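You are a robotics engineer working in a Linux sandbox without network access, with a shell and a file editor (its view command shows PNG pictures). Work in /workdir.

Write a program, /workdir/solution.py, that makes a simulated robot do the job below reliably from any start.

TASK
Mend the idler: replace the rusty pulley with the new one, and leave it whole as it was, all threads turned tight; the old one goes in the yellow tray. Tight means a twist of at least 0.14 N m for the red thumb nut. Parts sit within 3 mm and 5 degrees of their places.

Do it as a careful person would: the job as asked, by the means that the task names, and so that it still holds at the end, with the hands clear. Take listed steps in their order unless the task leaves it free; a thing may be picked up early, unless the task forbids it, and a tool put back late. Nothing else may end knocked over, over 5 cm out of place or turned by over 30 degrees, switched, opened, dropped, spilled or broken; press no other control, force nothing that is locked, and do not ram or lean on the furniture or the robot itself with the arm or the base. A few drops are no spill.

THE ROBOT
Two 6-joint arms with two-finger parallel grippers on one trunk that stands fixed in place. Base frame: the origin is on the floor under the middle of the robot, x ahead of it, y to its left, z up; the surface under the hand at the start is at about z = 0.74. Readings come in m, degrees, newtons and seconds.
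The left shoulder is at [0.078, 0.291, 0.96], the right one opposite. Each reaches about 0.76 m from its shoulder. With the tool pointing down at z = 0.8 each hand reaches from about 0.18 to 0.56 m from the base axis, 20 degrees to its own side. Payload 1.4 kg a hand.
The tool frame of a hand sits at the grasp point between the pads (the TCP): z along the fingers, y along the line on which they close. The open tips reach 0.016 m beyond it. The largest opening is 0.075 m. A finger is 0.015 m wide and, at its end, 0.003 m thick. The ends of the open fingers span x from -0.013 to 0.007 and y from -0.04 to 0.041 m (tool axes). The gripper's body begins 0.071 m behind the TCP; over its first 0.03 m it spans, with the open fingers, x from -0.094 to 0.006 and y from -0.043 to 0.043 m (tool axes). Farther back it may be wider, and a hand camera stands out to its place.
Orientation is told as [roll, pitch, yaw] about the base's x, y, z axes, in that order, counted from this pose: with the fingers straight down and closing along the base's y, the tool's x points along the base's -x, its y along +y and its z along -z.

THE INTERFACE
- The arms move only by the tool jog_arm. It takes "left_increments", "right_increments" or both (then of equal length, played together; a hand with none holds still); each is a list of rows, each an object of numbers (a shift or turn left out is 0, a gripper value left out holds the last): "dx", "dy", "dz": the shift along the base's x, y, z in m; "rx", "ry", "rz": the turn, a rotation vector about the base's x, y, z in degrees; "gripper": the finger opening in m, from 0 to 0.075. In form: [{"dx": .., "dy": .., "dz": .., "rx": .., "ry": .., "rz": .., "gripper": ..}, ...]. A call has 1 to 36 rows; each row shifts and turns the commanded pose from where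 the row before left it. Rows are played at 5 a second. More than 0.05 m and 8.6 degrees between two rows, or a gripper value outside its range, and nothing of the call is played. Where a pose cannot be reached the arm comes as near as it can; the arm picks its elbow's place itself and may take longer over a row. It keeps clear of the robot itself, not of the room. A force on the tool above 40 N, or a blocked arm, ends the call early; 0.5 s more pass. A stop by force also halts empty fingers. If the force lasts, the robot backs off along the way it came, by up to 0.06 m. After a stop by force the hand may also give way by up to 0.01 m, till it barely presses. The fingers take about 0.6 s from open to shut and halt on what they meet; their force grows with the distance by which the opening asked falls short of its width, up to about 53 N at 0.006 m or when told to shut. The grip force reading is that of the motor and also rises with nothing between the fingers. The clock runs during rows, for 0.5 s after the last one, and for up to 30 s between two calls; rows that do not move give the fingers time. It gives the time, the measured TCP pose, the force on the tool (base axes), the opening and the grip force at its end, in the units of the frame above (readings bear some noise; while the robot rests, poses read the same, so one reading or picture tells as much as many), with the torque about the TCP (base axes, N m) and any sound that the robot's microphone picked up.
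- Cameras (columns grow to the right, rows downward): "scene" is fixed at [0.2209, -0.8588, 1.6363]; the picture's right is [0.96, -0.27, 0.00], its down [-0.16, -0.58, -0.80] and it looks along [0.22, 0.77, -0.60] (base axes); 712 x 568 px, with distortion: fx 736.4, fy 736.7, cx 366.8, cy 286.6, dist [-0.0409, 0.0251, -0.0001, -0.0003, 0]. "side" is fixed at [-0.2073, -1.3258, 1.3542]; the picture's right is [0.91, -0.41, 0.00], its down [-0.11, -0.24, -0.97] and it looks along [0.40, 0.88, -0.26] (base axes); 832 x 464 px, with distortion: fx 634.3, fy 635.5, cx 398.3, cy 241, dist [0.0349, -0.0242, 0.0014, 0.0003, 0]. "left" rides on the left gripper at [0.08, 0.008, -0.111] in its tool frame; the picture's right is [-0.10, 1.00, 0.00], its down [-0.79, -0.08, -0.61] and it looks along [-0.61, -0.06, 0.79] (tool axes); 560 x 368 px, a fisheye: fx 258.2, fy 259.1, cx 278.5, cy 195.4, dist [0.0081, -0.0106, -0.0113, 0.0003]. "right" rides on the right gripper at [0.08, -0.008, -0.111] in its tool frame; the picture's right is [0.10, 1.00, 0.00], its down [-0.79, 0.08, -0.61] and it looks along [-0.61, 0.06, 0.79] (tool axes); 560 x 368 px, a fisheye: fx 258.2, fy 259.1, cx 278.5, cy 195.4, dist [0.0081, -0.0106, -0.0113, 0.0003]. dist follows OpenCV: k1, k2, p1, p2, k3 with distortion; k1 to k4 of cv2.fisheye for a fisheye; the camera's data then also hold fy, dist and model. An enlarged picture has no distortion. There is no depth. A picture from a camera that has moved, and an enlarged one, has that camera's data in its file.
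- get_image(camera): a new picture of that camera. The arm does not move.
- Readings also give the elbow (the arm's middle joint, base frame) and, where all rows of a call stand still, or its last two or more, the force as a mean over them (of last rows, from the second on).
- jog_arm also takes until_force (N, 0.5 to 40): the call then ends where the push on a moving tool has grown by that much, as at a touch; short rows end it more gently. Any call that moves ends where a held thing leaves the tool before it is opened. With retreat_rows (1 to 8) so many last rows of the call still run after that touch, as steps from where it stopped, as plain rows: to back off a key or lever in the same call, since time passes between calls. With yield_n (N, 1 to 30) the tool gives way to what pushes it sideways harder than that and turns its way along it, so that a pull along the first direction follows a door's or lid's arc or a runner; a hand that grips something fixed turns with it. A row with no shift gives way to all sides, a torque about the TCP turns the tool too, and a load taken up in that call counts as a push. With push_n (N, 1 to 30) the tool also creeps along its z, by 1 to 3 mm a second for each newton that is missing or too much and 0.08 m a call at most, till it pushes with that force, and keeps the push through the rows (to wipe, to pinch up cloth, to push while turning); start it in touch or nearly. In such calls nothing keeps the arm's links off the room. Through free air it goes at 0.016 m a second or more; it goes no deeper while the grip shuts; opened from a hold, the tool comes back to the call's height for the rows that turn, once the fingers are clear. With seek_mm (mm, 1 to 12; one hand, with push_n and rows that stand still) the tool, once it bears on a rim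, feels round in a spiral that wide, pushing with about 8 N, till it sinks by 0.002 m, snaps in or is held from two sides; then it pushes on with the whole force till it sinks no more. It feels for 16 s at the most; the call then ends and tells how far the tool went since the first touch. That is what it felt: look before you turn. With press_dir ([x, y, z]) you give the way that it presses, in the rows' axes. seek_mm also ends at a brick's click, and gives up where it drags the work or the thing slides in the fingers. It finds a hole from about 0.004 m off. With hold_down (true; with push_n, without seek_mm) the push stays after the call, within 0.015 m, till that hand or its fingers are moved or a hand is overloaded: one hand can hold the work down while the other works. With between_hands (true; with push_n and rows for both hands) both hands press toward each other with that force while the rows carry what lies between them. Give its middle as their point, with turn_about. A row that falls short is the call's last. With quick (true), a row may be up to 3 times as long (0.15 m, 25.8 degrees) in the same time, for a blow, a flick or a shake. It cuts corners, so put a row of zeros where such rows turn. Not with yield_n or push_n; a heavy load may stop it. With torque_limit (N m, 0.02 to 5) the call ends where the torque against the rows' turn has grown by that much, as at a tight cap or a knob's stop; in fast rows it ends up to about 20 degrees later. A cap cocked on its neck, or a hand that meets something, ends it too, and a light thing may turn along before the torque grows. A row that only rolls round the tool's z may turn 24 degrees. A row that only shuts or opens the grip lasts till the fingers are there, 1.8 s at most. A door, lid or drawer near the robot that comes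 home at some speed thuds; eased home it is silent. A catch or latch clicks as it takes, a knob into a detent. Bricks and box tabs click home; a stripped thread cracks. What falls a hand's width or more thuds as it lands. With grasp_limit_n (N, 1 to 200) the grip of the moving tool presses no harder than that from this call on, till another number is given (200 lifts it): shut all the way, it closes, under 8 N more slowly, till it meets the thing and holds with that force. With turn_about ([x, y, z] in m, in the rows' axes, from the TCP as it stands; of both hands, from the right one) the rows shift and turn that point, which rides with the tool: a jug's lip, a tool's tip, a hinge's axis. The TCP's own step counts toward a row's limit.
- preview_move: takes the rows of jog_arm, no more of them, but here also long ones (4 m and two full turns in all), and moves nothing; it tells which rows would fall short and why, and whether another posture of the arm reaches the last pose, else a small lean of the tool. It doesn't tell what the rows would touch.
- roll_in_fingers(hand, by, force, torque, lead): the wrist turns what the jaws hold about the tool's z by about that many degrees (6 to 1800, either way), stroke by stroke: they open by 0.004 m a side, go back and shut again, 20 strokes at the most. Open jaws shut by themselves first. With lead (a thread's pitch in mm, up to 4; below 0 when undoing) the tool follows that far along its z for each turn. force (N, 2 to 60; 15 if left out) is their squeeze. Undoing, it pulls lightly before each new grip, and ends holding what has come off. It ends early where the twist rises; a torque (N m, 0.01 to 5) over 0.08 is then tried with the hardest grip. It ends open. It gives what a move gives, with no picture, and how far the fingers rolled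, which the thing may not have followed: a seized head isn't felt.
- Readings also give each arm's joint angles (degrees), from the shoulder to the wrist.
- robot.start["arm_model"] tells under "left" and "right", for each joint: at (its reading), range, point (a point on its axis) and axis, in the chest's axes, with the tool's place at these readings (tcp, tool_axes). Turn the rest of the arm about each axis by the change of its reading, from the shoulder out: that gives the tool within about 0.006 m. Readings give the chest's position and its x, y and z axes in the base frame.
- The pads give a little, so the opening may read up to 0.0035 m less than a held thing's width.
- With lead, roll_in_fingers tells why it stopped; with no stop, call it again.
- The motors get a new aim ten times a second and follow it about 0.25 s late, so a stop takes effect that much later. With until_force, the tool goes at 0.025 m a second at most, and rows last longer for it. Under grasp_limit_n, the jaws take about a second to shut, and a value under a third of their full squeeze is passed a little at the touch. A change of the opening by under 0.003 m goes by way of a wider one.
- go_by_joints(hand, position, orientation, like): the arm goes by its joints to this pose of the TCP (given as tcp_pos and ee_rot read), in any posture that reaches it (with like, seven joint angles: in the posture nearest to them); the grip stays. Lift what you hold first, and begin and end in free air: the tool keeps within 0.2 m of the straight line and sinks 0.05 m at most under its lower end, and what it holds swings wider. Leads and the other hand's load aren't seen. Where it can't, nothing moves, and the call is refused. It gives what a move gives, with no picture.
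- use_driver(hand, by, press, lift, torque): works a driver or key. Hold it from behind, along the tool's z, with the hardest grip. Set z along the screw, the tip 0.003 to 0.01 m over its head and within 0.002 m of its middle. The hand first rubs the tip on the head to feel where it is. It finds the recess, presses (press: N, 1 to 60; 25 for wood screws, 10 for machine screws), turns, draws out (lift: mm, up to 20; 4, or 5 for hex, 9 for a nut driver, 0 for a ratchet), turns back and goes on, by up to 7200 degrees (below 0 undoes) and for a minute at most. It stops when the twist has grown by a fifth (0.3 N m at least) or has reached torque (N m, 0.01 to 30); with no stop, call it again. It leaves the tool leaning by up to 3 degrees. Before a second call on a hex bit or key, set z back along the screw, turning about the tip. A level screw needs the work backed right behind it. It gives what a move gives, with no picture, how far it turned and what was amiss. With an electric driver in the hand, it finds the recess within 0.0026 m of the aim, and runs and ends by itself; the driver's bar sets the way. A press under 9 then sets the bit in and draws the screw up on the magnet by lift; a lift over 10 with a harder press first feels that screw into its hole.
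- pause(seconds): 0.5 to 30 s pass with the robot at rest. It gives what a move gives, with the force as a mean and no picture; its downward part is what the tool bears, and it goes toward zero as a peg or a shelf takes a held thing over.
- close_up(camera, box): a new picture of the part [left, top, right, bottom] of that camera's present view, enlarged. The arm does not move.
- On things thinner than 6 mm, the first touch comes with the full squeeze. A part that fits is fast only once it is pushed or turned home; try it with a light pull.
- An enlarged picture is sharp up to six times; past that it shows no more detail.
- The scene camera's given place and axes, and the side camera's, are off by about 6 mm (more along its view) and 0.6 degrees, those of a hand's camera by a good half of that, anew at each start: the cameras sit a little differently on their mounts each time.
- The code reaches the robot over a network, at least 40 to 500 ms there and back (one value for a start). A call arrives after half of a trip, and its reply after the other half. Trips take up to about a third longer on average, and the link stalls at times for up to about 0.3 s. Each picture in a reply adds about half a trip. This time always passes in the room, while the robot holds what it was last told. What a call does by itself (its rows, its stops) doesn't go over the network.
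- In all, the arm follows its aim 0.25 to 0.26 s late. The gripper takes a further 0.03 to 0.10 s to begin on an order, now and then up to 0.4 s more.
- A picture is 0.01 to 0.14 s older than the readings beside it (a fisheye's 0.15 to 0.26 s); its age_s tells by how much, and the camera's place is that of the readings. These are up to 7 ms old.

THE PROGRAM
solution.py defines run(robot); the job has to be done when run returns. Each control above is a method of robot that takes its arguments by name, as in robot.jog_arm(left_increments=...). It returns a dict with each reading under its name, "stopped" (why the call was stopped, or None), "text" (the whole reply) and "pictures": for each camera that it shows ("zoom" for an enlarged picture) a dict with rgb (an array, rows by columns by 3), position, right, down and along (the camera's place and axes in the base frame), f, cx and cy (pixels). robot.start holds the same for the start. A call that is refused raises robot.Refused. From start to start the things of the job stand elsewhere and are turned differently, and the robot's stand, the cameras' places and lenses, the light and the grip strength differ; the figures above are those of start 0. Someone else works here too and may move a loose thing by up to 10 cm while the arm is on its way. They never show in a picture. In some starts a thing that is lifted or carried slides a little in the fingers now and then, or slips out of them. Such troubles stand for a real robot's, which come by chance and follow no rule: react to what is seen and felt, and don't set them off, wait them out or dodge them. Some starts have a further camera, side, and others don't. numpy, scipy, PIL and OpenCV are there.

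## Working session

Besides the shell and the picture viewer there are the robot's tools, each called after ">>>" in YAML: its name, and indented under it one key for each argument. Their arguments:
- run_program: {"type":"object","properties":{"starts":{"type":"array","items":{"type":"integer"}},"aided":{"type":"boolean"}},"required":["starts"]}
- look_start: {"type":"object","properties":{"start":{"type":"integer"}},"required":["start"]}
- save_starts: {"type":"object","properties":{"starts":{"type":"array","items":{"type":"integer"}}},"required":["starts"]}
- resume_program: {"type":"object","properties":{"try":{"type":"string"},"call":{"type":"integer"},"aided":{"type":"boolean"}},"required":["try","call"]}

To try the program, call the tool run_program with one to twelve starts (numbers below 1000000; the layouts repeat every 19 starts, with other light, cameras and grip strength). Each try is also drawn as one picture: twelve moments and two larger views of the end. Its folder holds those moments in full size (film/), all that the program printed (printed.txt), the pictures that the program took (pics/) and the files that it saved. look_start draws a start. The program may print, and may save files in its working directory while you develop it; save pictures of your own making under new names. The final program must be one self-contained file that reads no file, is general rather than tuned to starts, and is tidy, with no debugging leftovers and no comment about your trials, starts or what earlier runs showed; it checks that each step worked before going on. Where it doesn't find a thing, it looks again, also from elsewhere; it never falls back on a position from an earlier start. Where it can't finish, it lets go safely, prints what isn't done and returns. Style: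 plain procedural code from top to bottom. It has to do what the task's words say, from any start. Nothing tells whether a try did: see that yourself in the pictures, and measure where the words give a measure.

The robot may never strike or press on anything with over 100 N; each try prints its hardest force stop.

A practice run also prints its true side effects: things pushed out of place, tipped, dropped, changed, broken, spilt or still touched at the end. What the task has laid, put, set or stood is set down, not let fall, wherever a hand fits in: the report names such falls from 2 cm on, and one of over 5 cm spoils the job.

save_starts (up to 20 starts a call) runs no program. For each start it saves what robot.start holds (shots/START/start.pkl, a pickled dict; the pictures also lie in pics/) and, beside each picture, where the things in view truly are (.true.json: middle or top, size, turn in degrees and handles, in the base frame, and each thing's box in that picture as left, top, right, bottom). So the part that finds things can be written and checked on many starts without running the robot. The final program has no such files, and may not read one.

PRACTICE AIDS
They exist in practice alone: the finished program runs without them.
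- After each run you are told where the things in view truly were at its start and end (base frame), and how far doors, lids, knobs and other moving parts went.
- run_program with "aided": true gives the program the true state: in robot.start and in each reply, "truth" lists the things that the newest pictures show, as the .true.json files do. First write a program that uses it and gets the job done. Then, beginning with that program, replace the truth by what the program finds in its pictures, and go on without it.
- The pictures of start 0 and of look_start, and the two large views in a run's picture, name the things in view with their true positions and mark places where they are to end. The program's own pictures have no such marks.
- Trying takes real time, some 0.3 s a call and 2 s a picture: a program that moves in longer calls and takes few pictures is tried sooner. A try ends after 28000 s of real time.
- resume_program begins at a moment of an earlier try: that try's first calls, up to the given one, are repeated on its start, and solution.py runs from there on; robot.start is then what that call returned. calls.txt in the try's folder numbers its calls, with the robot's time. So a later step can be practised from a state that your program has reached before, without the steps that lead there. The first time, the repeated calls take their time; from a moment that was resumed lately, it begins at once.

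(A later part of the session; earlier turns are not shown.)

>>> run_program:
  starts: [20,21,27,28,30,32,33,34,35,36]
  aided: true

```text
start 20: the program ran to its end; ended at 33 s after 26 calls; force stops 0; side effects: none; picture: runs/013_start20/film.png
truly, at the start (base frame, m): pulley middle [0.556, 0.123, 0.747], turned -91.0 degrees; pulley middle [0.478, 0.02, 0.793], turned -90.0 degrees; brass spacer middle [0.478, 0.02, 0.807], turned -90.0 degrees; idler bridge middle [0.478, 0.05, 0.819], turned -90.0 degrees; red thumb nut middle [0.478, 0.08, 0.83], turned -90.0 degrees; red thumb nut middle [0.478, 0.02, 0.83], turned -90.0 degrees; rusty pulley middle [0.478, 0.08, 0.807], turned -90.0 degrees; yellow tray top [0.438, 0.25, 0.744], turned -90.0 degrees; yellow tray middle [0.438, 0.25, 0.752], turned -90.0 degrees
truly, at the end (base frame, m): pulley middle [0.556, 0.123, 0.747], turned -91.0 degrees; brass spacer middle [0.478, 0.08, 0.793], turned -90.0 degrees; pulley middle [0.478, 0.02, 0.793], turned -90.0 degrees; brass spacer middle [0.478, 0.02, 0.807], turned -90.0 degrees; idler bridge middle [0.478, 0.05, 0.819], turned -90.0 degrees; red thumb nut middle [0.478, 0.08, 0.83], turned -90.0 degrees; red thumb nut middle [0.478, 0.02, 0.83], turned -90.0 degrees; rusty pulley middle [0.478, 0.08, 0.807], turned -90.0 degrees; yellow tray top [0.438, 0.25, 0.744], turned -90.0 degrees; yellow tray middle [0.438, 0.25, 0.752], turned -90.0 degrees; leaflet middle [0.787, 0.112, 0.873], turned -102.0 degrees
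left True 4 [ 0.4 -0.1  0.5 -1.4  2.1  0.5] [482.2  53.5 740.8]
lag [-1.93  0.38 -2.23]
cpu 4 s, pics 12

start 21: the program ran to its end; ended at 36 s after 26 calls; force stops 0; side effects: none; picture: runs/013_start21/film.png
truly, at the start (base frame, m): pulley middle [0.388, -0.131, 0.747], turned -104.0 degrees; pulley middle [0.478, -0.08, 0.793], turned -90.0 degrees; brass spacer middle [0.478, -0.08, 0.807], turned -90.0 degrees; idler bridge middle [0.478, -0.05, 0.819], turned -90.0 degrees; red thumb nut middle [0.478, -0.02, 0.83], turned -90.0 degrees; red thumb nut middle [0.478, -0.08, 0.83], turned -90.0 degrees; rusty pulley middle [0.478, -0.02, 0.807], turned -90.0 degrees; yellow tray top [0.438, 0.15, 0.744], turned -90.0 degrees; yellow tray middle [0.438, 0.15, 0.752], turned -90.0 degrees; leaflet middle [0.68, 0.011, 0.873], turned -79.0 degrees
truly, at the end (base frame, m): pulley middle [0.388, -0.131, 0.747], turned -104.0 degrees; brass spacer middle [0.478, -0.02, 0.793], turned -90.0 degrees; pulley middle [0.478, -0.08, 0.793], turned -90.0 degrees; brass spacer middle [0.478, -0.08, 0.807], turned -90.0 degrees; idler bridge middle [0.478, -0.05, 0.819], turned -90.0 degrees; red thumb nut middle [0.478, -0.02, 0.83], turned -90.0 degrees; red thumb nut middle [0.478, -0.08, 0.83], turned -90.0 degrees; rusty pulley middle [0.478, -0.02, 0.807], turned -90.0 degrees; yellow tray top [0.438, 0.15, 0.744], turned -90.0 degrees; leaflet middle [0.68, 0.011, 0.873], turned -79.0 degrees; yellow tray middle [0.438, 0.15, 0.752], turned -90.0 degrees
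right True 4 [ 0.4 -0.3  1.1  2.2  2.5 -0.6] [465.1 -55.1 740.6]
lag [-0.32  0.41 -1.42]
cpu 3 s, pics 12

start 27: the program ran to its end; ended at 37 s after 26 calls; force stops 0; side effects: none; picture: runs/013_start27/film.png
truly, at the start (base frame, m): pulley middle [0.346, 0.126, 0.747], turned 155.0 degrees; pulley middle [0.528, 0.07, 0.793], turned -90.0 degrees; brass spacer middle [0.528, 0.07, 0.807], turned -90.0 degrees; idler bridge middle [0.528, 0.1, 0.819], turned -90.0 degrees; red thumb nut middle [0.528, 0.13, 0.83], turned -90.0 degrees; red thumb nut middle [0.528, 0.07, 0.83], turned -90.0 degrees; rusty pulley middle [0.528, 0.13, 0.807], turned -90.0 degrees; yellow tray top [0.488, 0.3, 0.744], turned -90.0 degrees; yellow tray middle [0.488, 0.3, 0.752], turned -90.0 degrees
truly, at the end (base frame, m): pulley middle [0.346, 0.126, 0.747], turned 155.0 degrees; brass spacer middle [0.528, 0.13, 0.793], turned -90.0 degrees; pulley middle [0.528, 0.07, 0.793], turned -90.0 degrees; brass spacer middle [0.528, 0.07, 0.807], turned -90.0 degrees; idler bridge middle [0.528, 0.1, 0.819], turned -90.0 degrees; red thumb nut middle [0.528, 0.13, 0.83], turned -90.0 degrees; red thumb nut middle [0.528, 0.07, 0.83], turned -90.0 degrees; rusty pulley middle [0.528, 0.13, 0.807], turned -90.0 degrees; yellow tray top [0.488, 0.3, 0.744], turned -90.0 degrees; yellow tray middle [0.488, 0.3, 0.752], turned -90.0 degrees; leaflet middle [0.787, 0.202, 0.873], turned -100.0 degrees
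left True 4 [ 0.1 -0.1  1.1  1.8  0.5 -0.1] [516.1  99.4 740.9]
lag [ 0.07  1.69 -0.63]
cpu 3 s, pics 12

start 28: the program ran to its end; ended at 35 s after 26 calls; force stops 0; side effects: none; picture: runs/013_start28/film.png
truly, at the start (base frame, m): pulley middle [0.607, 0.071, 0.747], turned -104.0 degrees; brass spacer middle [0.478, 0.08, 0.793], turned -90.0 degrees; pulley middle [0.478, 0.02, 0.793], turned -90.0 degrees; brass spacer middle [0.478, 0.02, 0.807], turned -90.0 degrees; idler bridge middle [0.478, 0.05, 0.819], turned -90.0 degrees; red thumb nut middle [0.478, 0.08, 0.83], turned -90.0 degrees; red thumb nut middle [0.478, 0.02, 0.83], turned -90.0 degrees; rusty pulley middle [0.478, 0.08, 0.807], turned -90.0 degrees; yellow tray top [0.438, 0.25, 0.744], turned -90.0 degrees; yellow tray middle [0.438, 0.25, 0.752], turned -90.0 degrees
truly, at the end (base frame, m): pulley middle [0.607, 0.071, 0.747], turned -104.0 degrees; brass spacer middle [0.478, 0.08, 0.793], turned -90.0 degrees; pulley middle [0.478, 0.02, 0.793], turned -90.0 degrees; brass spacer middle [0.478, 0.02, 0.807], turned -90.0 degrees; idler bridge middle [0.478, 0.05, 0.819], turned -90.0 degrees; red thumb nut middle [0.478, 0.08, 0.83], turned -90.0 degrees; red thumb nut middle [0.478, 0.02, 0.83], turned -90.0 degrees; rusty pulley middle [0.478, 0.08, 0.807], turned -90.0 degrees; yellow tray top [0.438, 0.25, 0.744], turned -90.0 degrees; yellow tray middle [0.438, 0.25, 0.752], turned -90.0 degrees; leaflet middle [0.752, 0.158, 0.873], turned -86.0 degrees
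left True 4 [-0.1  0.1 -0.2 -0.7  1.3 -3.7] [483.4  54.4 740.8]
lag [-0.55  0.54 -1.45]
cpu 3 s, pics 12

start 30: the program ran to its end; ended at 42 s after 26 calls; force stops 0; side effects: none; picture: runs/013_start30/film.png
truly, at the start (base frame, m): pulley middle [0.509, -0.203, 0.747], turned 2.0 degrees; brass spacer middle [0.478, -0.02, 0.793], turned -90.0 degrees; pulley middle [0.478, -0.08, 0.793], turned -90.0 degrees; brass spacer middle [0.478, -0.08, 0.807], turned -90.0 degrees; idler bridge middle [0.478, -0.05, 0.819], turned -90.0 degrees; red thumb nut middle [0.478, -0.02, 0.83], turned -90.0 degrees; red thumb nut middle [0.478, -0.08, 0.83], turned -90.0 degrees; rusty pulley middle [0.478, -0.02, 0.807], turned -90.0 degrees; yellow tray top [0.359, -0.059, 0.744], turned 93.0 degrees; yellow tray middle [0.359, -0.059, 0.752], turned 93.0 degrees
truly, at the end (base frame, m): pulley middle [0.509, -0.203, 0.747], turned 2.0 degrees; brass spacer middle [0.478, -0.02, 0.793], turned -90.0 degrees; pulley middle [0.478, -0.08, 0.793], turned -90.0 degrees; brass spacer middle [0.478, -0.08, 0.807], turned -90.0 degrees; idler bridge middle [0.478, -0.05, 0.819], turned -90.0 degrees; red thumb nut middle [0.478, -0.02, 0.83], turned -90.0 degrees; red thumb nut middle [0.478, -0.08, 0.83], turned -90.0 degrees; rusty pulley middle [0.478, -0.02, 0.807], turned -90.0 degrees; yellow tray top [0.359, -0.059, 0.744], turned 93.0 degrees; yellow tray middle [0.359, -0.059, 0.752], turned 93.0 degrees; leaflet middle [0.7, 0.063, 0.873], turned -91.0 degrees
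right True 4 [0.4 0.1 0.6 0.6 1.4 3.5] [473.2 -49.3 740.5]
lag [-0.1   0.12 -2.1 ]
cpu 3 s, pics 12

start 32: the program ran to its end; ended at 35 s after 26 calls; force stops 0; side effects: none; picture: runs/013_start32/film.png
truly, at the start (base frame, m): pulley middle [0.468, -0.19, 0.747], turned -95.0 degrees; brass spacer middle [0.478, 0.03, 0.793], turned -90.0 degrees; pulley middle [0.478, -0.03, 0.793], turned -90.0 degrees; brass spacer middle [0.478, -0.03, 0.807], turned -90.0 degrees; idler bridge middle [0.478, 0.0, 0.819], turned -90.0 degrees; red thumb nut middle [0.478, 0.03, 0.83], turned -90.0 degrees; red thumb nut middle [0.478, -0.03, 0.83], turned -90.0 degrees; rusty pulley middle [0.478, 0.03, 0.807], turned -90.0 degrees; yellow tray top [0.438, 0.2, 0.744], turned -90.0 degrees; yellow tray middle [0.438, 0.2, 0.752], turned -90.0 degrees; leaflet middle [0.681, 0.023, 0.873], turned -89.0 degrees
truly, at the end (base frame, m): pulley middle [0.468, -0.19, 0.747], turned -95.0 degrees; brass spacer middle [0.478, 0.03, 0.793], turned -90.0 degrees; pulley middle [0.478, -0.03, 0.793], turned -90.0 degrees; brass spacer middle [0.478, -0.03, 0.807], turned -90.0 degrees; idler bridge middle [0.478, 0.0, 0.819], turned -90.0 degrees; red thumb nut middle [0.478, 0.03, 0.83], turned -90.0 degrees; red thumb nut middle [0.478, -0.03, 0.83], turned -90.0 degrees; rusty pulley middle [0.478, 0.03, 0.807], turned -90.0 degrees; yellow tray top [0.438, 0.2, 0.744], turned -90.0 degrees; leaflet middle [0.681, 0.023, 0.873], turned -89.0 degrees; yellow tray middle [0.438, 0.2, 0.752], turned -90.0 degrees
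left True 4 [-0.1  0.4  0.4  3.1 -0.4 -0.8] [464.7  -2.1 740.8]
lag [-1.2  -0.59 -2.2 ]
cpu 3 s, pics 12

start 33: the program ran to its end; ended at 39 s after 26 calls; force stops 0; side effects: none; picture: runs/013_start33/film.png
truly, at the start (base frame, m): pulley middle [0.474, 0.305, 0.747], turned -103.0 degrees; brass spacer middle [0.387, 0.288, 0.793], turned -45.0 degrees; pulley middle [0.43, 0.246, 0.793], turned -45.0 degrees; brass spacer middle [0.43, 0.246, 0.807], turned -45.0 degrees; idler bridge middle [0.409, 0.267, 0.819], turned -45.0 degrees; red thumb nut middle [0.387, 0.288, 0.83], turned -45.0 degrees; red thumb nut middle [0.43, 0.246, 0.83], turned -45.0 degrees; rusty pulley middle [0.387, 0.289, 0.807], turned -45.0 degrees; yellow tray top [0.239, 0.38, 0.744], turned -45.0 degrees; yellow tray middle [0.239, 0.38, 0.752], turned -45.0 degrees; leaflet middle [0.518, 0.54, 0.873], turned -35.0 degrees
truly, at the end (base frame, m): pulley middle [0.474, 0.305, 0.747], turned -103.0 degrees; brass spacer middle [0.387, 0.288, 0.793], turned -45.0 degrees; pulley middle [0.43, 0.246, 0.793], turned -45.0 degrees; brass spacer middle [0.43, 0.246, 0.807], turned -45.0 degrees; idler bridge middle [0.409, 0.267, 0.819], turned -45.0 degrees; red thumb nut middle [0.387, 0.288, 0.83], turned -45.0 degrees; red thumb nut middle [0.43, 0.246, 0.83], turned -45.0 degrees; rusty pulley middle [0.387, 0.289, 0.807], turned -45.0 degrees; yellow tray top [0.239, 0.38, 0.744], turned -45.0 degrees; yellow tray middle [0.239, 0.38, 0.752], turned -45.0 degrees; leaflet middle [0.518, 0.54, 0.873], turned -35.0 degrees
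left True 4 [ 0.6 -0.7  0.5 -2.8  2.2  2.8] [418.  268.5 740.4]
lag [-1.33  0.19 -1.83]
cpu 2 s, pics 12

start 34: the program ran to its end; ended at 40 s after 26 calls; force stops 0; side effects: none; picture: runs/013_start34/film.png
truly, at the start (base frame, m): pulley middle [0.516, 0.092, 0.747], turned 5.0 degrees; brass spacer middle [0.478, -0.02, 0.793], turned -90.0 degrees; pulley middle [0.478, -0.08, 0.793], turned -90.0 degrees; brass spacer middle [0.478, -0.08, 0.807], turned -90.0 degrees; idler bridge middle [0.478, -0.05, 0.819], turned -90.0 degrees; red thumb nut middle [0.478, -0.02, 0.83], turned -90.0 degrees; red thumb nut middle [0.478, -0.08, 0.83], turned -90.0 degrees; rusty pulley middle [0.478, -0.02, 0.807], turned -90.0 degrees; yellow tray top [0.438, 0.15, 0.744], turned -90.0 degrees; yellow tray middle [0.438, 0.15, 0.752], turned -90.0 degrees
truly, at the end (base frame, m): pulley middle [0.516, 0.092, 0.747], turned 5.0 degrees; brass spacer middle [0.478, -0.02, 0.793], turned -90.0 degrees; pulley middle [0.478, -0.08, 0.793], turned -90.0 degrees; brass spacer middle [0.478, -0.08, 0.807], turned -90.0 degrees; idler bridge middle [0.478, -0.05, 0.819], turned -90.0 degrees; red thumb nut middle [0.478, -0.02, 0.83], turned -90.0 degrees; red thumb nut middle [0.478, -0.08, 0.83], turned -90.0 degrees; rusty pulley middle [0.478, -0.02, 0.807], turned -90.0 degrees; yellow tray top [0.438, 0.15, 0.744], turned -90.0 degrees; yellow tray middle [0.438, 0.15, 0.752], turned -90.0 degrees; leaflet middle [0.764, -0.019, 0.873], turned -92.0 degrees
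right True 4 [-0.2 -0.5  0.8 -2.5 -0.7 -1.1] [485.  -51.2 740.9]
lag [ 0.8   2.22 -0.3 ]
cpu 2 s, pics 12

start 35: the program ran to its end; ended at 39 s after 26 calls; force stops 0; side effects: none; picture: runs/013_start35/film.png
truly, at the start (base frame, m): pulley middle [0.572, -0.024, 0.747], turned 84.0 degrees; brass spacer middle [0.478, 0.08, 0.793], turned -90.0 degrees; pulley middle [0.478, 0.02, 0.793], turned -90.0 degrees; brass spacer middle [0.478, 0.02, 0.807], turned -90.0 degrees; idler bridge middle [0.478, 0.05, 0.819], turned -90.0 degrees; red thumb nut middle [0.478, 0.08, 0.83], turned -90.0 degrees; red thumb nut middle [0.478, 0.02, 0.83], turned -90.0 degrees; rusty pulley middle [0.478, 0.08, 0.807], turned -90.0 degrees; yellow tray top [0.366, 0.017, 0.744], turned -122.0 degrees; yellow tray middle [0.366, 0.017, 0.752], turned -122.0 degrees
truly, at the end (base frame, m): pulley middle [0.572, -0.024, 0.747], turned 84.0 degrees; brass spacer middle [0.478, 0.08, 0.793], turned -90.0 degrees; pulley middle [0.478, 0.02, 0.793], turned -90.0 degrees; brass spacer middle [0.478, 0.02, 0.807], turned -90.0 degrees; idler bridge middle [0.478, 0.05, 0.819], turned -90.0 degrees; red thumb nut middle [0.478, 0.08, 0.83], turned -90.0 degrees; red thumb nut middle [0.478, 0.02, 0.83], turned -90.0 degrees; rusty pulley middle [0.478, 0.08, 0.807], turned -90.0 degrees; yellow tray top [0.366, 0.017, 0.744], turned -122.0 degrees; yellow tray middle [0.366, 0.017, 0.752], turned -122.0 degrees; leaflet middle [0.754, 0.118, 0.873], turned -82.0 degrees
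left True 4 [-0.2 -0.1  1.3  3.  -0.7 -1.4] [461.4  50.4 740.4]
lag [-0.07  2.07 -1.17]
cpu 4 s, pics 12

start 36: the program ran to its end; ended at 39 s after 26 calls; force stops 0; side effects: none; picture: runs/013_start36/film.png
truly, at the start (base frame, m): pulley middle [0.475, -0.287, 0.747], turned 22.0 degrees; pulley middle [0.478, -0.13, 0.793], turned -90.0 degrees; idler bridge middle [0.478, -0.1, 0.819], turned -90.0 degrees; red thumb nut middle [0.478, -0.07, 0.83], turned -90.0 degrees; red thumb nut middle [0.478, -0.13, 0.83], turned -90.0 degrees; rusty pulley middle [0.478, -0.07, 0.807], turned -90.0 degrees; yellow tray top [0.438, 0.1, 0.744], turned -90.0 degrees; yellow tray middle [0.438, 0.1, 0.752], turned -90.0 degrees
truly, at the end (base frame, m): pulley middle [0.475, -0.287, 0.747], turned 22.0 degrees; pulley middle [0.478, -0.13, 0.793], turned -90.0 degrees; brass spacer middle [0.478, -0.13, 0.807], turned -90.0 degrees; idler bridge middle [0.478, -0.1, 0.819], turned -90.0 degrees; red thumb nut middle [0.478, -0.07, 0.83], turned -90.0 degrees; red thumb nut middle [0.478, -0.13, 0.83], turned -90.0 degrees; rusty pulley middle [0.478, -0.07, 0.807], turned -90.0 degrees; yellow tray top [0.438, 0.1, 0.744], turned -90.0 degrees; yellow tray middle [0.438, 0.1, 0.752], turned -90.0 degrees; leaflet middle [0.698, -0.016, 0.873], turned -102.0 degrees
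right True 4 [ 0.5 -0.5  1.2 -1.   2.9  0.2] [ 478.2 -104.7  740.7]
lag [-0.42  0.02 -2.22]
cpu 5 s, pics 12
```

```bash
cd /workdir; ls; ls src dev; wc -l src/*.py; cat dev/mk.sh
```

```text
dev
m1.png
m2.png
pics
runs
shots
solution.py
src
start0
truth_summary.py
dev:
004_start3.pkl
004_start5.pkl
006_start14.pkl
006_start4.pkl
006_start7.pkl
an1.py
an2.py
ba0.pkl
ba0.py
ba1.pkl
ba1.py
ba2.pkl
ba2.py
base.py
ctl.py
e1.py
e2.py
e3.py
e4.py
e5.py
e6.py
edg.py
fba.py
fing.py
g1.pkl
g1.py
g2.py
g3.py
g4.pkl
g4.py
g5.py
g6.py
g7.py
g8.py
mk.sh
mont.py
mv.py
new.py
o176.png
o185.png
o188.png
reach.py
rect.py
t1.py
tri.py
vis.py
wrap.py
x1.py
x1h.py
x2.py
x3.py
x4.py

src:
a_core.py
b_models.py
c_vision.py
d_motion.py
e_idler.py
  150 src/a_core.py
   81 src/b_models.py
  120 src/c_vision.py
  193 src/d_motion.py
   97 src/e_idler.py
  641 total
#!/bin/bash
cd /workdir; cat src/[a-y]_*.py dev/wrap.py "$@" > solution.py; python3 -c "import ast;ast.parse(open('solution.py').read())"
```

```bash
cd /workdir; cat src/a_core.py src/b_models.py
```

```text
"""Replaces the rusty pulley of the idler with the new one.

Lengths are in millimetres and angles in degrees; the robot's metres appear only where it is called.
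Places are in the idler's frame: the origin is on the table under its middle, x points to the stud
with the rusty pulley and z up. Each arm learns its own joint errors from pictures of the idler.
"""
from types import SimpleNamespace

import cv2
import numpy as np
from scipy.optimize import least_squares
from scipy.spatial import ConvexHull

UP = np.array([0.0, 0.0, 1.0])
LEVEL = np.eye(3)
FINGERS_DOWN = np.diag([-1.0, 1.0, -1.0])
MOVING_JOINTS = [0, 1, 3, 4, 5, 6]
TABLE_HEIGHT = 740.0


# ---------------------------------------------------------------- geometry

def turn(vector):
    return cv2.Rodrigues(np.radians(np.asarray(vector, float)))[0]


def turn_vector(rotation):
    return np.degrees(cv2.Rodrigues(np.ascontiguousarray(rotation))[0].ravel())


def yawed(angle):
    return turn([0, 0, angle])


def heading(vector):
    return np.degrees(np.arctan2(vector[1], vector[0]))


def wrapped(angle, period=360):
    return (angle + period / 2) % period - period / 2


def length(vector):
    return np.linalg.norm(vector, axis=-1)


def pose(rotation, place=(0, 0, 0)):
    frame = np.eye(4)
    frame[:3, :3], frame[:3, 3] = rotation, place
    return frame


def inverse(frame):
    return pose(frame[:3, :3].T, -frame[:3, :3].T @ frame[:3, 3])


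def apply(frame, points):
    return np.asarray(points, float) @ frame[:3, :3].T + frame[:3, 3]


def shifted(frame, shift):
    return pose(frame[:3, :3], frame[:3, 3] + shift)


def lean(frame):
    """The angle between a frame's z and the vertical."""
    return np.degrees(np.arccos(np.clip(frame[2, 2], -1, 1)))


def rotation_from(columns):
    left, _, right = np.linalg.svd(np.array(columns, float).T)
    return left @ right


def corners(half_x, half_y, bottom, top):
    return np.array([[x, y, z] for x in (-half_x, half_x) for y in (-half_y, half_y) for z in (bottom, top)], float)


# A solid is convex and given by its faces: rows of outward normal and offset.

def block(half_x, half_y, bottom, top, radius=0.0, x=0.0):
    angle = np.radians(np.arange(16) * 22.5)
    cos, sin = np.cos(angle), np.sin(angle)
    offset = cos * x + abs(cos) * (half_x - radius) + abs(sin) * (half_y - radius) + radius
    return np.vstack([np.c_[cos, sin, 0 * cos, offset], [0, 0, 1, top], [0, 0, -1, -bottom]])


def drum(radius, bottom, top, x=0.0):
    return block(radius, radius, bottom, top, radius, x)


def hull(points):
    return ConvexHull(points).equations * [1, 1, 1, -1]


def placed(solids, frame):
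    normals = [solid[:, :3] @ frame[:3, :3].T for solid in solids]
    return [np.c_[normal, solid[:, 3] + normal @ frame[:3, 3]] for normal, solid in zip(normals, solids)]


def distance_to(solids, points):
    return np.min([(points @ solid[:, :3].T - solid[:, 3]).max(1) for solid in solids], axis=0)


def hidden(points, eye, solids):
    """Which of the points lie behind one of the solids."""
    result = np.zeros(len(points), bool)
    for solid in solids:
        outside = points @ solid[:, :3].T - solid[:, 3] + 0.4
        rate = (eye - points) @ solid[:, :3].T
        crossing = -outside / np.where(abs(rate) < 1e-9, 1e-9, rate)
        result |= np.where(rate < 0, crossing, 0).max(1) < np.where(rate >= 0, crossing, 1).min(1).clip(None, 1)
    return result


# An outline is the edges that a thing shows to an eye: rows of point and direction.

NO_EDGE = np.zeros((0, 6))


def line(start, end, step=3.0):
    start, span = np.array(start, float), np.subtract(end, start)
    count = max(2, int(length(span) / step))
    along = (np.arange(count) + 0.5) / count
    return np.c_[start + along[:, None] * span, np.tile(span / length(span), (count, 1))]


def ring(radius, z, count, x=0.0, y=0.0, middle=0.0, span=360.0):
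    angle = np.radians(middle + span * ((np.arange(count) + 0.5) / count - 0.5))
    cos, sin = np.cos(angle), np.sin(angle)
    return np.c_[x + radius * cos, y + radius * sin, z + 0 * cos, -sin, cos, 0 * cos]


def flanks(radius, bottom, top, eye, x=0.0):
    towards = eye[:2] - [x, 0]
    if length(towards) < 1.05 * radius:
        return NO_EDGE
    side = np.degrees(np.arccos(radius / length(towards)))
    feet = [yawed(heading(towards) + s * side)[:, 0] * radius + [x, 0, 0] for s in (-1, 1)]
    return np.vstack([line(foot + bottom * UP, foot + top * UP, 1.5) for foot in feet])


def rounded_edge(start, end, radius, outward, eye):
    """The silhouette of a rounded edge, where the eye sees it as one."""
    start, end = np.array(start, float), np.array(end, float)
    normal = np.cross(end - start, eye - start)
    normal *= np.sign(normal @ outward) / length(normal)
    return line(start + radius * normal, end + radius * normal) if (normal * outward).min() > -0.05 else NO_EDGE


# ---------------------------------------------------------------- shapes

STUD_X = 30.0
STUD_TOP = 94.5
PULLEY_SEAT, BRIDGE_SEAT, NUT_SEAT = 60.0, 74.0, 83.0

IDLER_SOLIDS = [block(75, 29.9, 0, 10, 6), block(99.9, 9.6, 11.8, 30.8), block(47, 17, 11, 25, 2),
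                block(49.7, 17.7, 32.4, 44.5, 6), drum(14.8, 46, 60, -STUD_X), drum(7.5, 60, 74, -STUD_X),
                drum(7.5, 46, 60, STUD_X), drum(3, 74, STUD_TOP, -STUD_X), drum(3, 60, STUD_TOP, STUD_X)]
STACK_SOLIDS = [drum(15, 60, 74, STUD_X), block(41, 11, 74, 83, 11), drum(13, 83, 97, STUD_X), drum(13, 83, 97, -STUD_X)]
IDLER_BOX = np.vstack([corners(100, 30, 0, 35), corners(40, 10, 80, 100)])


def idler_outline(eye):
    edges = [ring(1.5, 48.3, 8)]
    for s in (1, -1):
        for t in (1, -1):
            for z, up in ((13.45, -1), (29.2, 1)):
                edges.append(rounded_edge([s * 53, t * 8, z], [s * 99, t * 8, z], 2.07, [0, t, up], eye))
                edges.append(line([s * 99.9, t * 10, z + up * 0.5], [s * 99.9, t * 10, z - up * 3], 1))
            edges.append(line([s * 99.9, t * 4.5, 31.25], [s * 99.9, t * 8.5, 31.25], 1))
            edges.append(ring(1.5, 14.3, 10, s * 66.05, t * 21))
        edges.append(rounded_edge([-66, s * 29.6, 10.2], [66, s * 29.6, 10.2], 0.3, [0, s, 1], eye))
        edges.append(rounded_edge([s * 74.6, -22, 10.2], [s * 74.6, 22, 10.2], 0.3, [s, 0, 1], eye))
        edges.append(rounded_edge([-42, s * 18.07, 32.4], [42, s * 18.07, 32.4], 0, [0, s, -1], eye))
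        edges.append(rounded_edge([s * 50.1, -12, 32.4], [s * 50.1, 12, 32.4], 0, [s, 0, -1], eye))
        edges.append(rounded_edge([-42, s * 17.3, 44.3], [42, s * 17.3, 44.3], 0.8, [0, s, 1], eye))
        edges.append(rounded_edge([s * 49.3, -12, 44.3], [s * 49.3, 12, 44.3], 0.8, [s, 0, 1], eye))
        edges.append(flanks(2.95, 75, 93, eye, s * STUD_X))
        if s * eye[1] > 30:
            edges.append(line([-42, s * 18, 44.5], [42, s * 18, 44.5]))
        if s * eye[0] > 60:
            edges.append(line([s * 50, -12, 44.5], [s * 50, 12, 44.5]))
    return np.vstack(edges)


def nut_outline(eye):
    return np.vstack([ring(11.64, 13.7, 36), ring(11.8, 2.8, 36), flanks(11.95, 4, 13, eye), ring(3.7, 13.7, 12)])


def pulley_outline(eye):
    near, (facing, far_side) = heading(eye), ((13.6, 0.4) if eye[2] > 7 else (0.4, 13.6))
    if 0 < eye[2] < 14:
        return np.vstack([ring(14, z, 16, middle=near, span=170) for z in (0.4, 13.6)])
    return np.vstack([ring(14.0, facing, 40), ring(7.7, facing, 24), ring(14.0, far_side, 20, middle=near, span=190)])


def bridge_outline(eye):
    edges = []
    for s in (1, -1):
        edges += [ring(10.47, z, 24, s * STUD_X, middle=90 - s * 90, span=230) for z in (0.1, 8.9)]
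        edges += [line([-23, s * 9, z], [23, s * 9, z]) for z in (0.1, 8.05)]
        edges.append(ring(4.5, 9 if eye[2] > 4.5 else 0, 12, s * STUD_X))
        edges.append(flanks(10.5, 1, 8, eye, s * STUD_X))
    return np.vstack(edges)


NUT = SimpleNamespace(name='thumb nut', outline=nut_outline, solids=[drum(11.6, 2.8, 13.7)],
                      box=corners(12, 12, 0, 14), height=14.0, width=23.8, round=True, colour='red')
PULLEY = SimpleNamespace(name='new pulley', outline=pulley_outline, solids=[drum(12, 0.5, 13.5), drum(13.8, 12.3, 13.6), drum(13.8, 0.4, 1.7)],
                         box=corners(14, 14, 0, 14), height=14.0, width=28.0, round=True, colour='grey')
RUSTY = SimpleNamespace(**{**vars(PULLEY), 'name': 'rusty pulley', 'colour': 'rust'})
BRIDGE = SimpleNamespace(name='bridge', outline=bridge_outline, solids=[block(30, 9, 0, 8), drum(10.4, 0, 9, STUD_X), drum(10.4, 0, 9, -STUD_X)],
                         box=corners(40.5, 10.5, 0, 9), height=9.0, width=18.0, round=False, colour='blue')


def finger_solids(opening):
    tip = np.array([[x, y, 15] for x in (8, -5) for y in (-1, 4)])
    waist = np.array([[x, y, -14] for x in (8, -31) for y in (-1, 9)])
    root = np.array([[x, y, -70] for x in (8, -95) for y in (-1, 34)])
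    return [hull((np.vstack([waist, end]) + [0, opening / 2, 0]) * [1, s, 1]) for end in (tip, root) for s in (1, -1)]


def finger_outline(opening):
    spine = np.array([[6.6, 3.94, 8], [6.61, 7.74, -13.48], [6.91, 18.61, -40]])
    pad = np.array([[5, 0, 13.44], [-4.13, 0, 13.44], [-16.61, 0.02, -0.28], [-31.67, 1.02, -17]])
    pieces = zip([*spine[:2], *pad[:3]], [*spine[1:], *pad[1:]], (0.9, 0.6, 0.8, 0.9, 0.9))
    edges = np.vstack([line(a + 0.1 * (b - a), a + share * (b - a), 1.2) for a, b, share in pieces])
    return np.vstack([(edges + [0, opening / 2, 0, 0, 0, 0]) * [1, s, 1, 1, s, 1] for s in (1, -1)])
```

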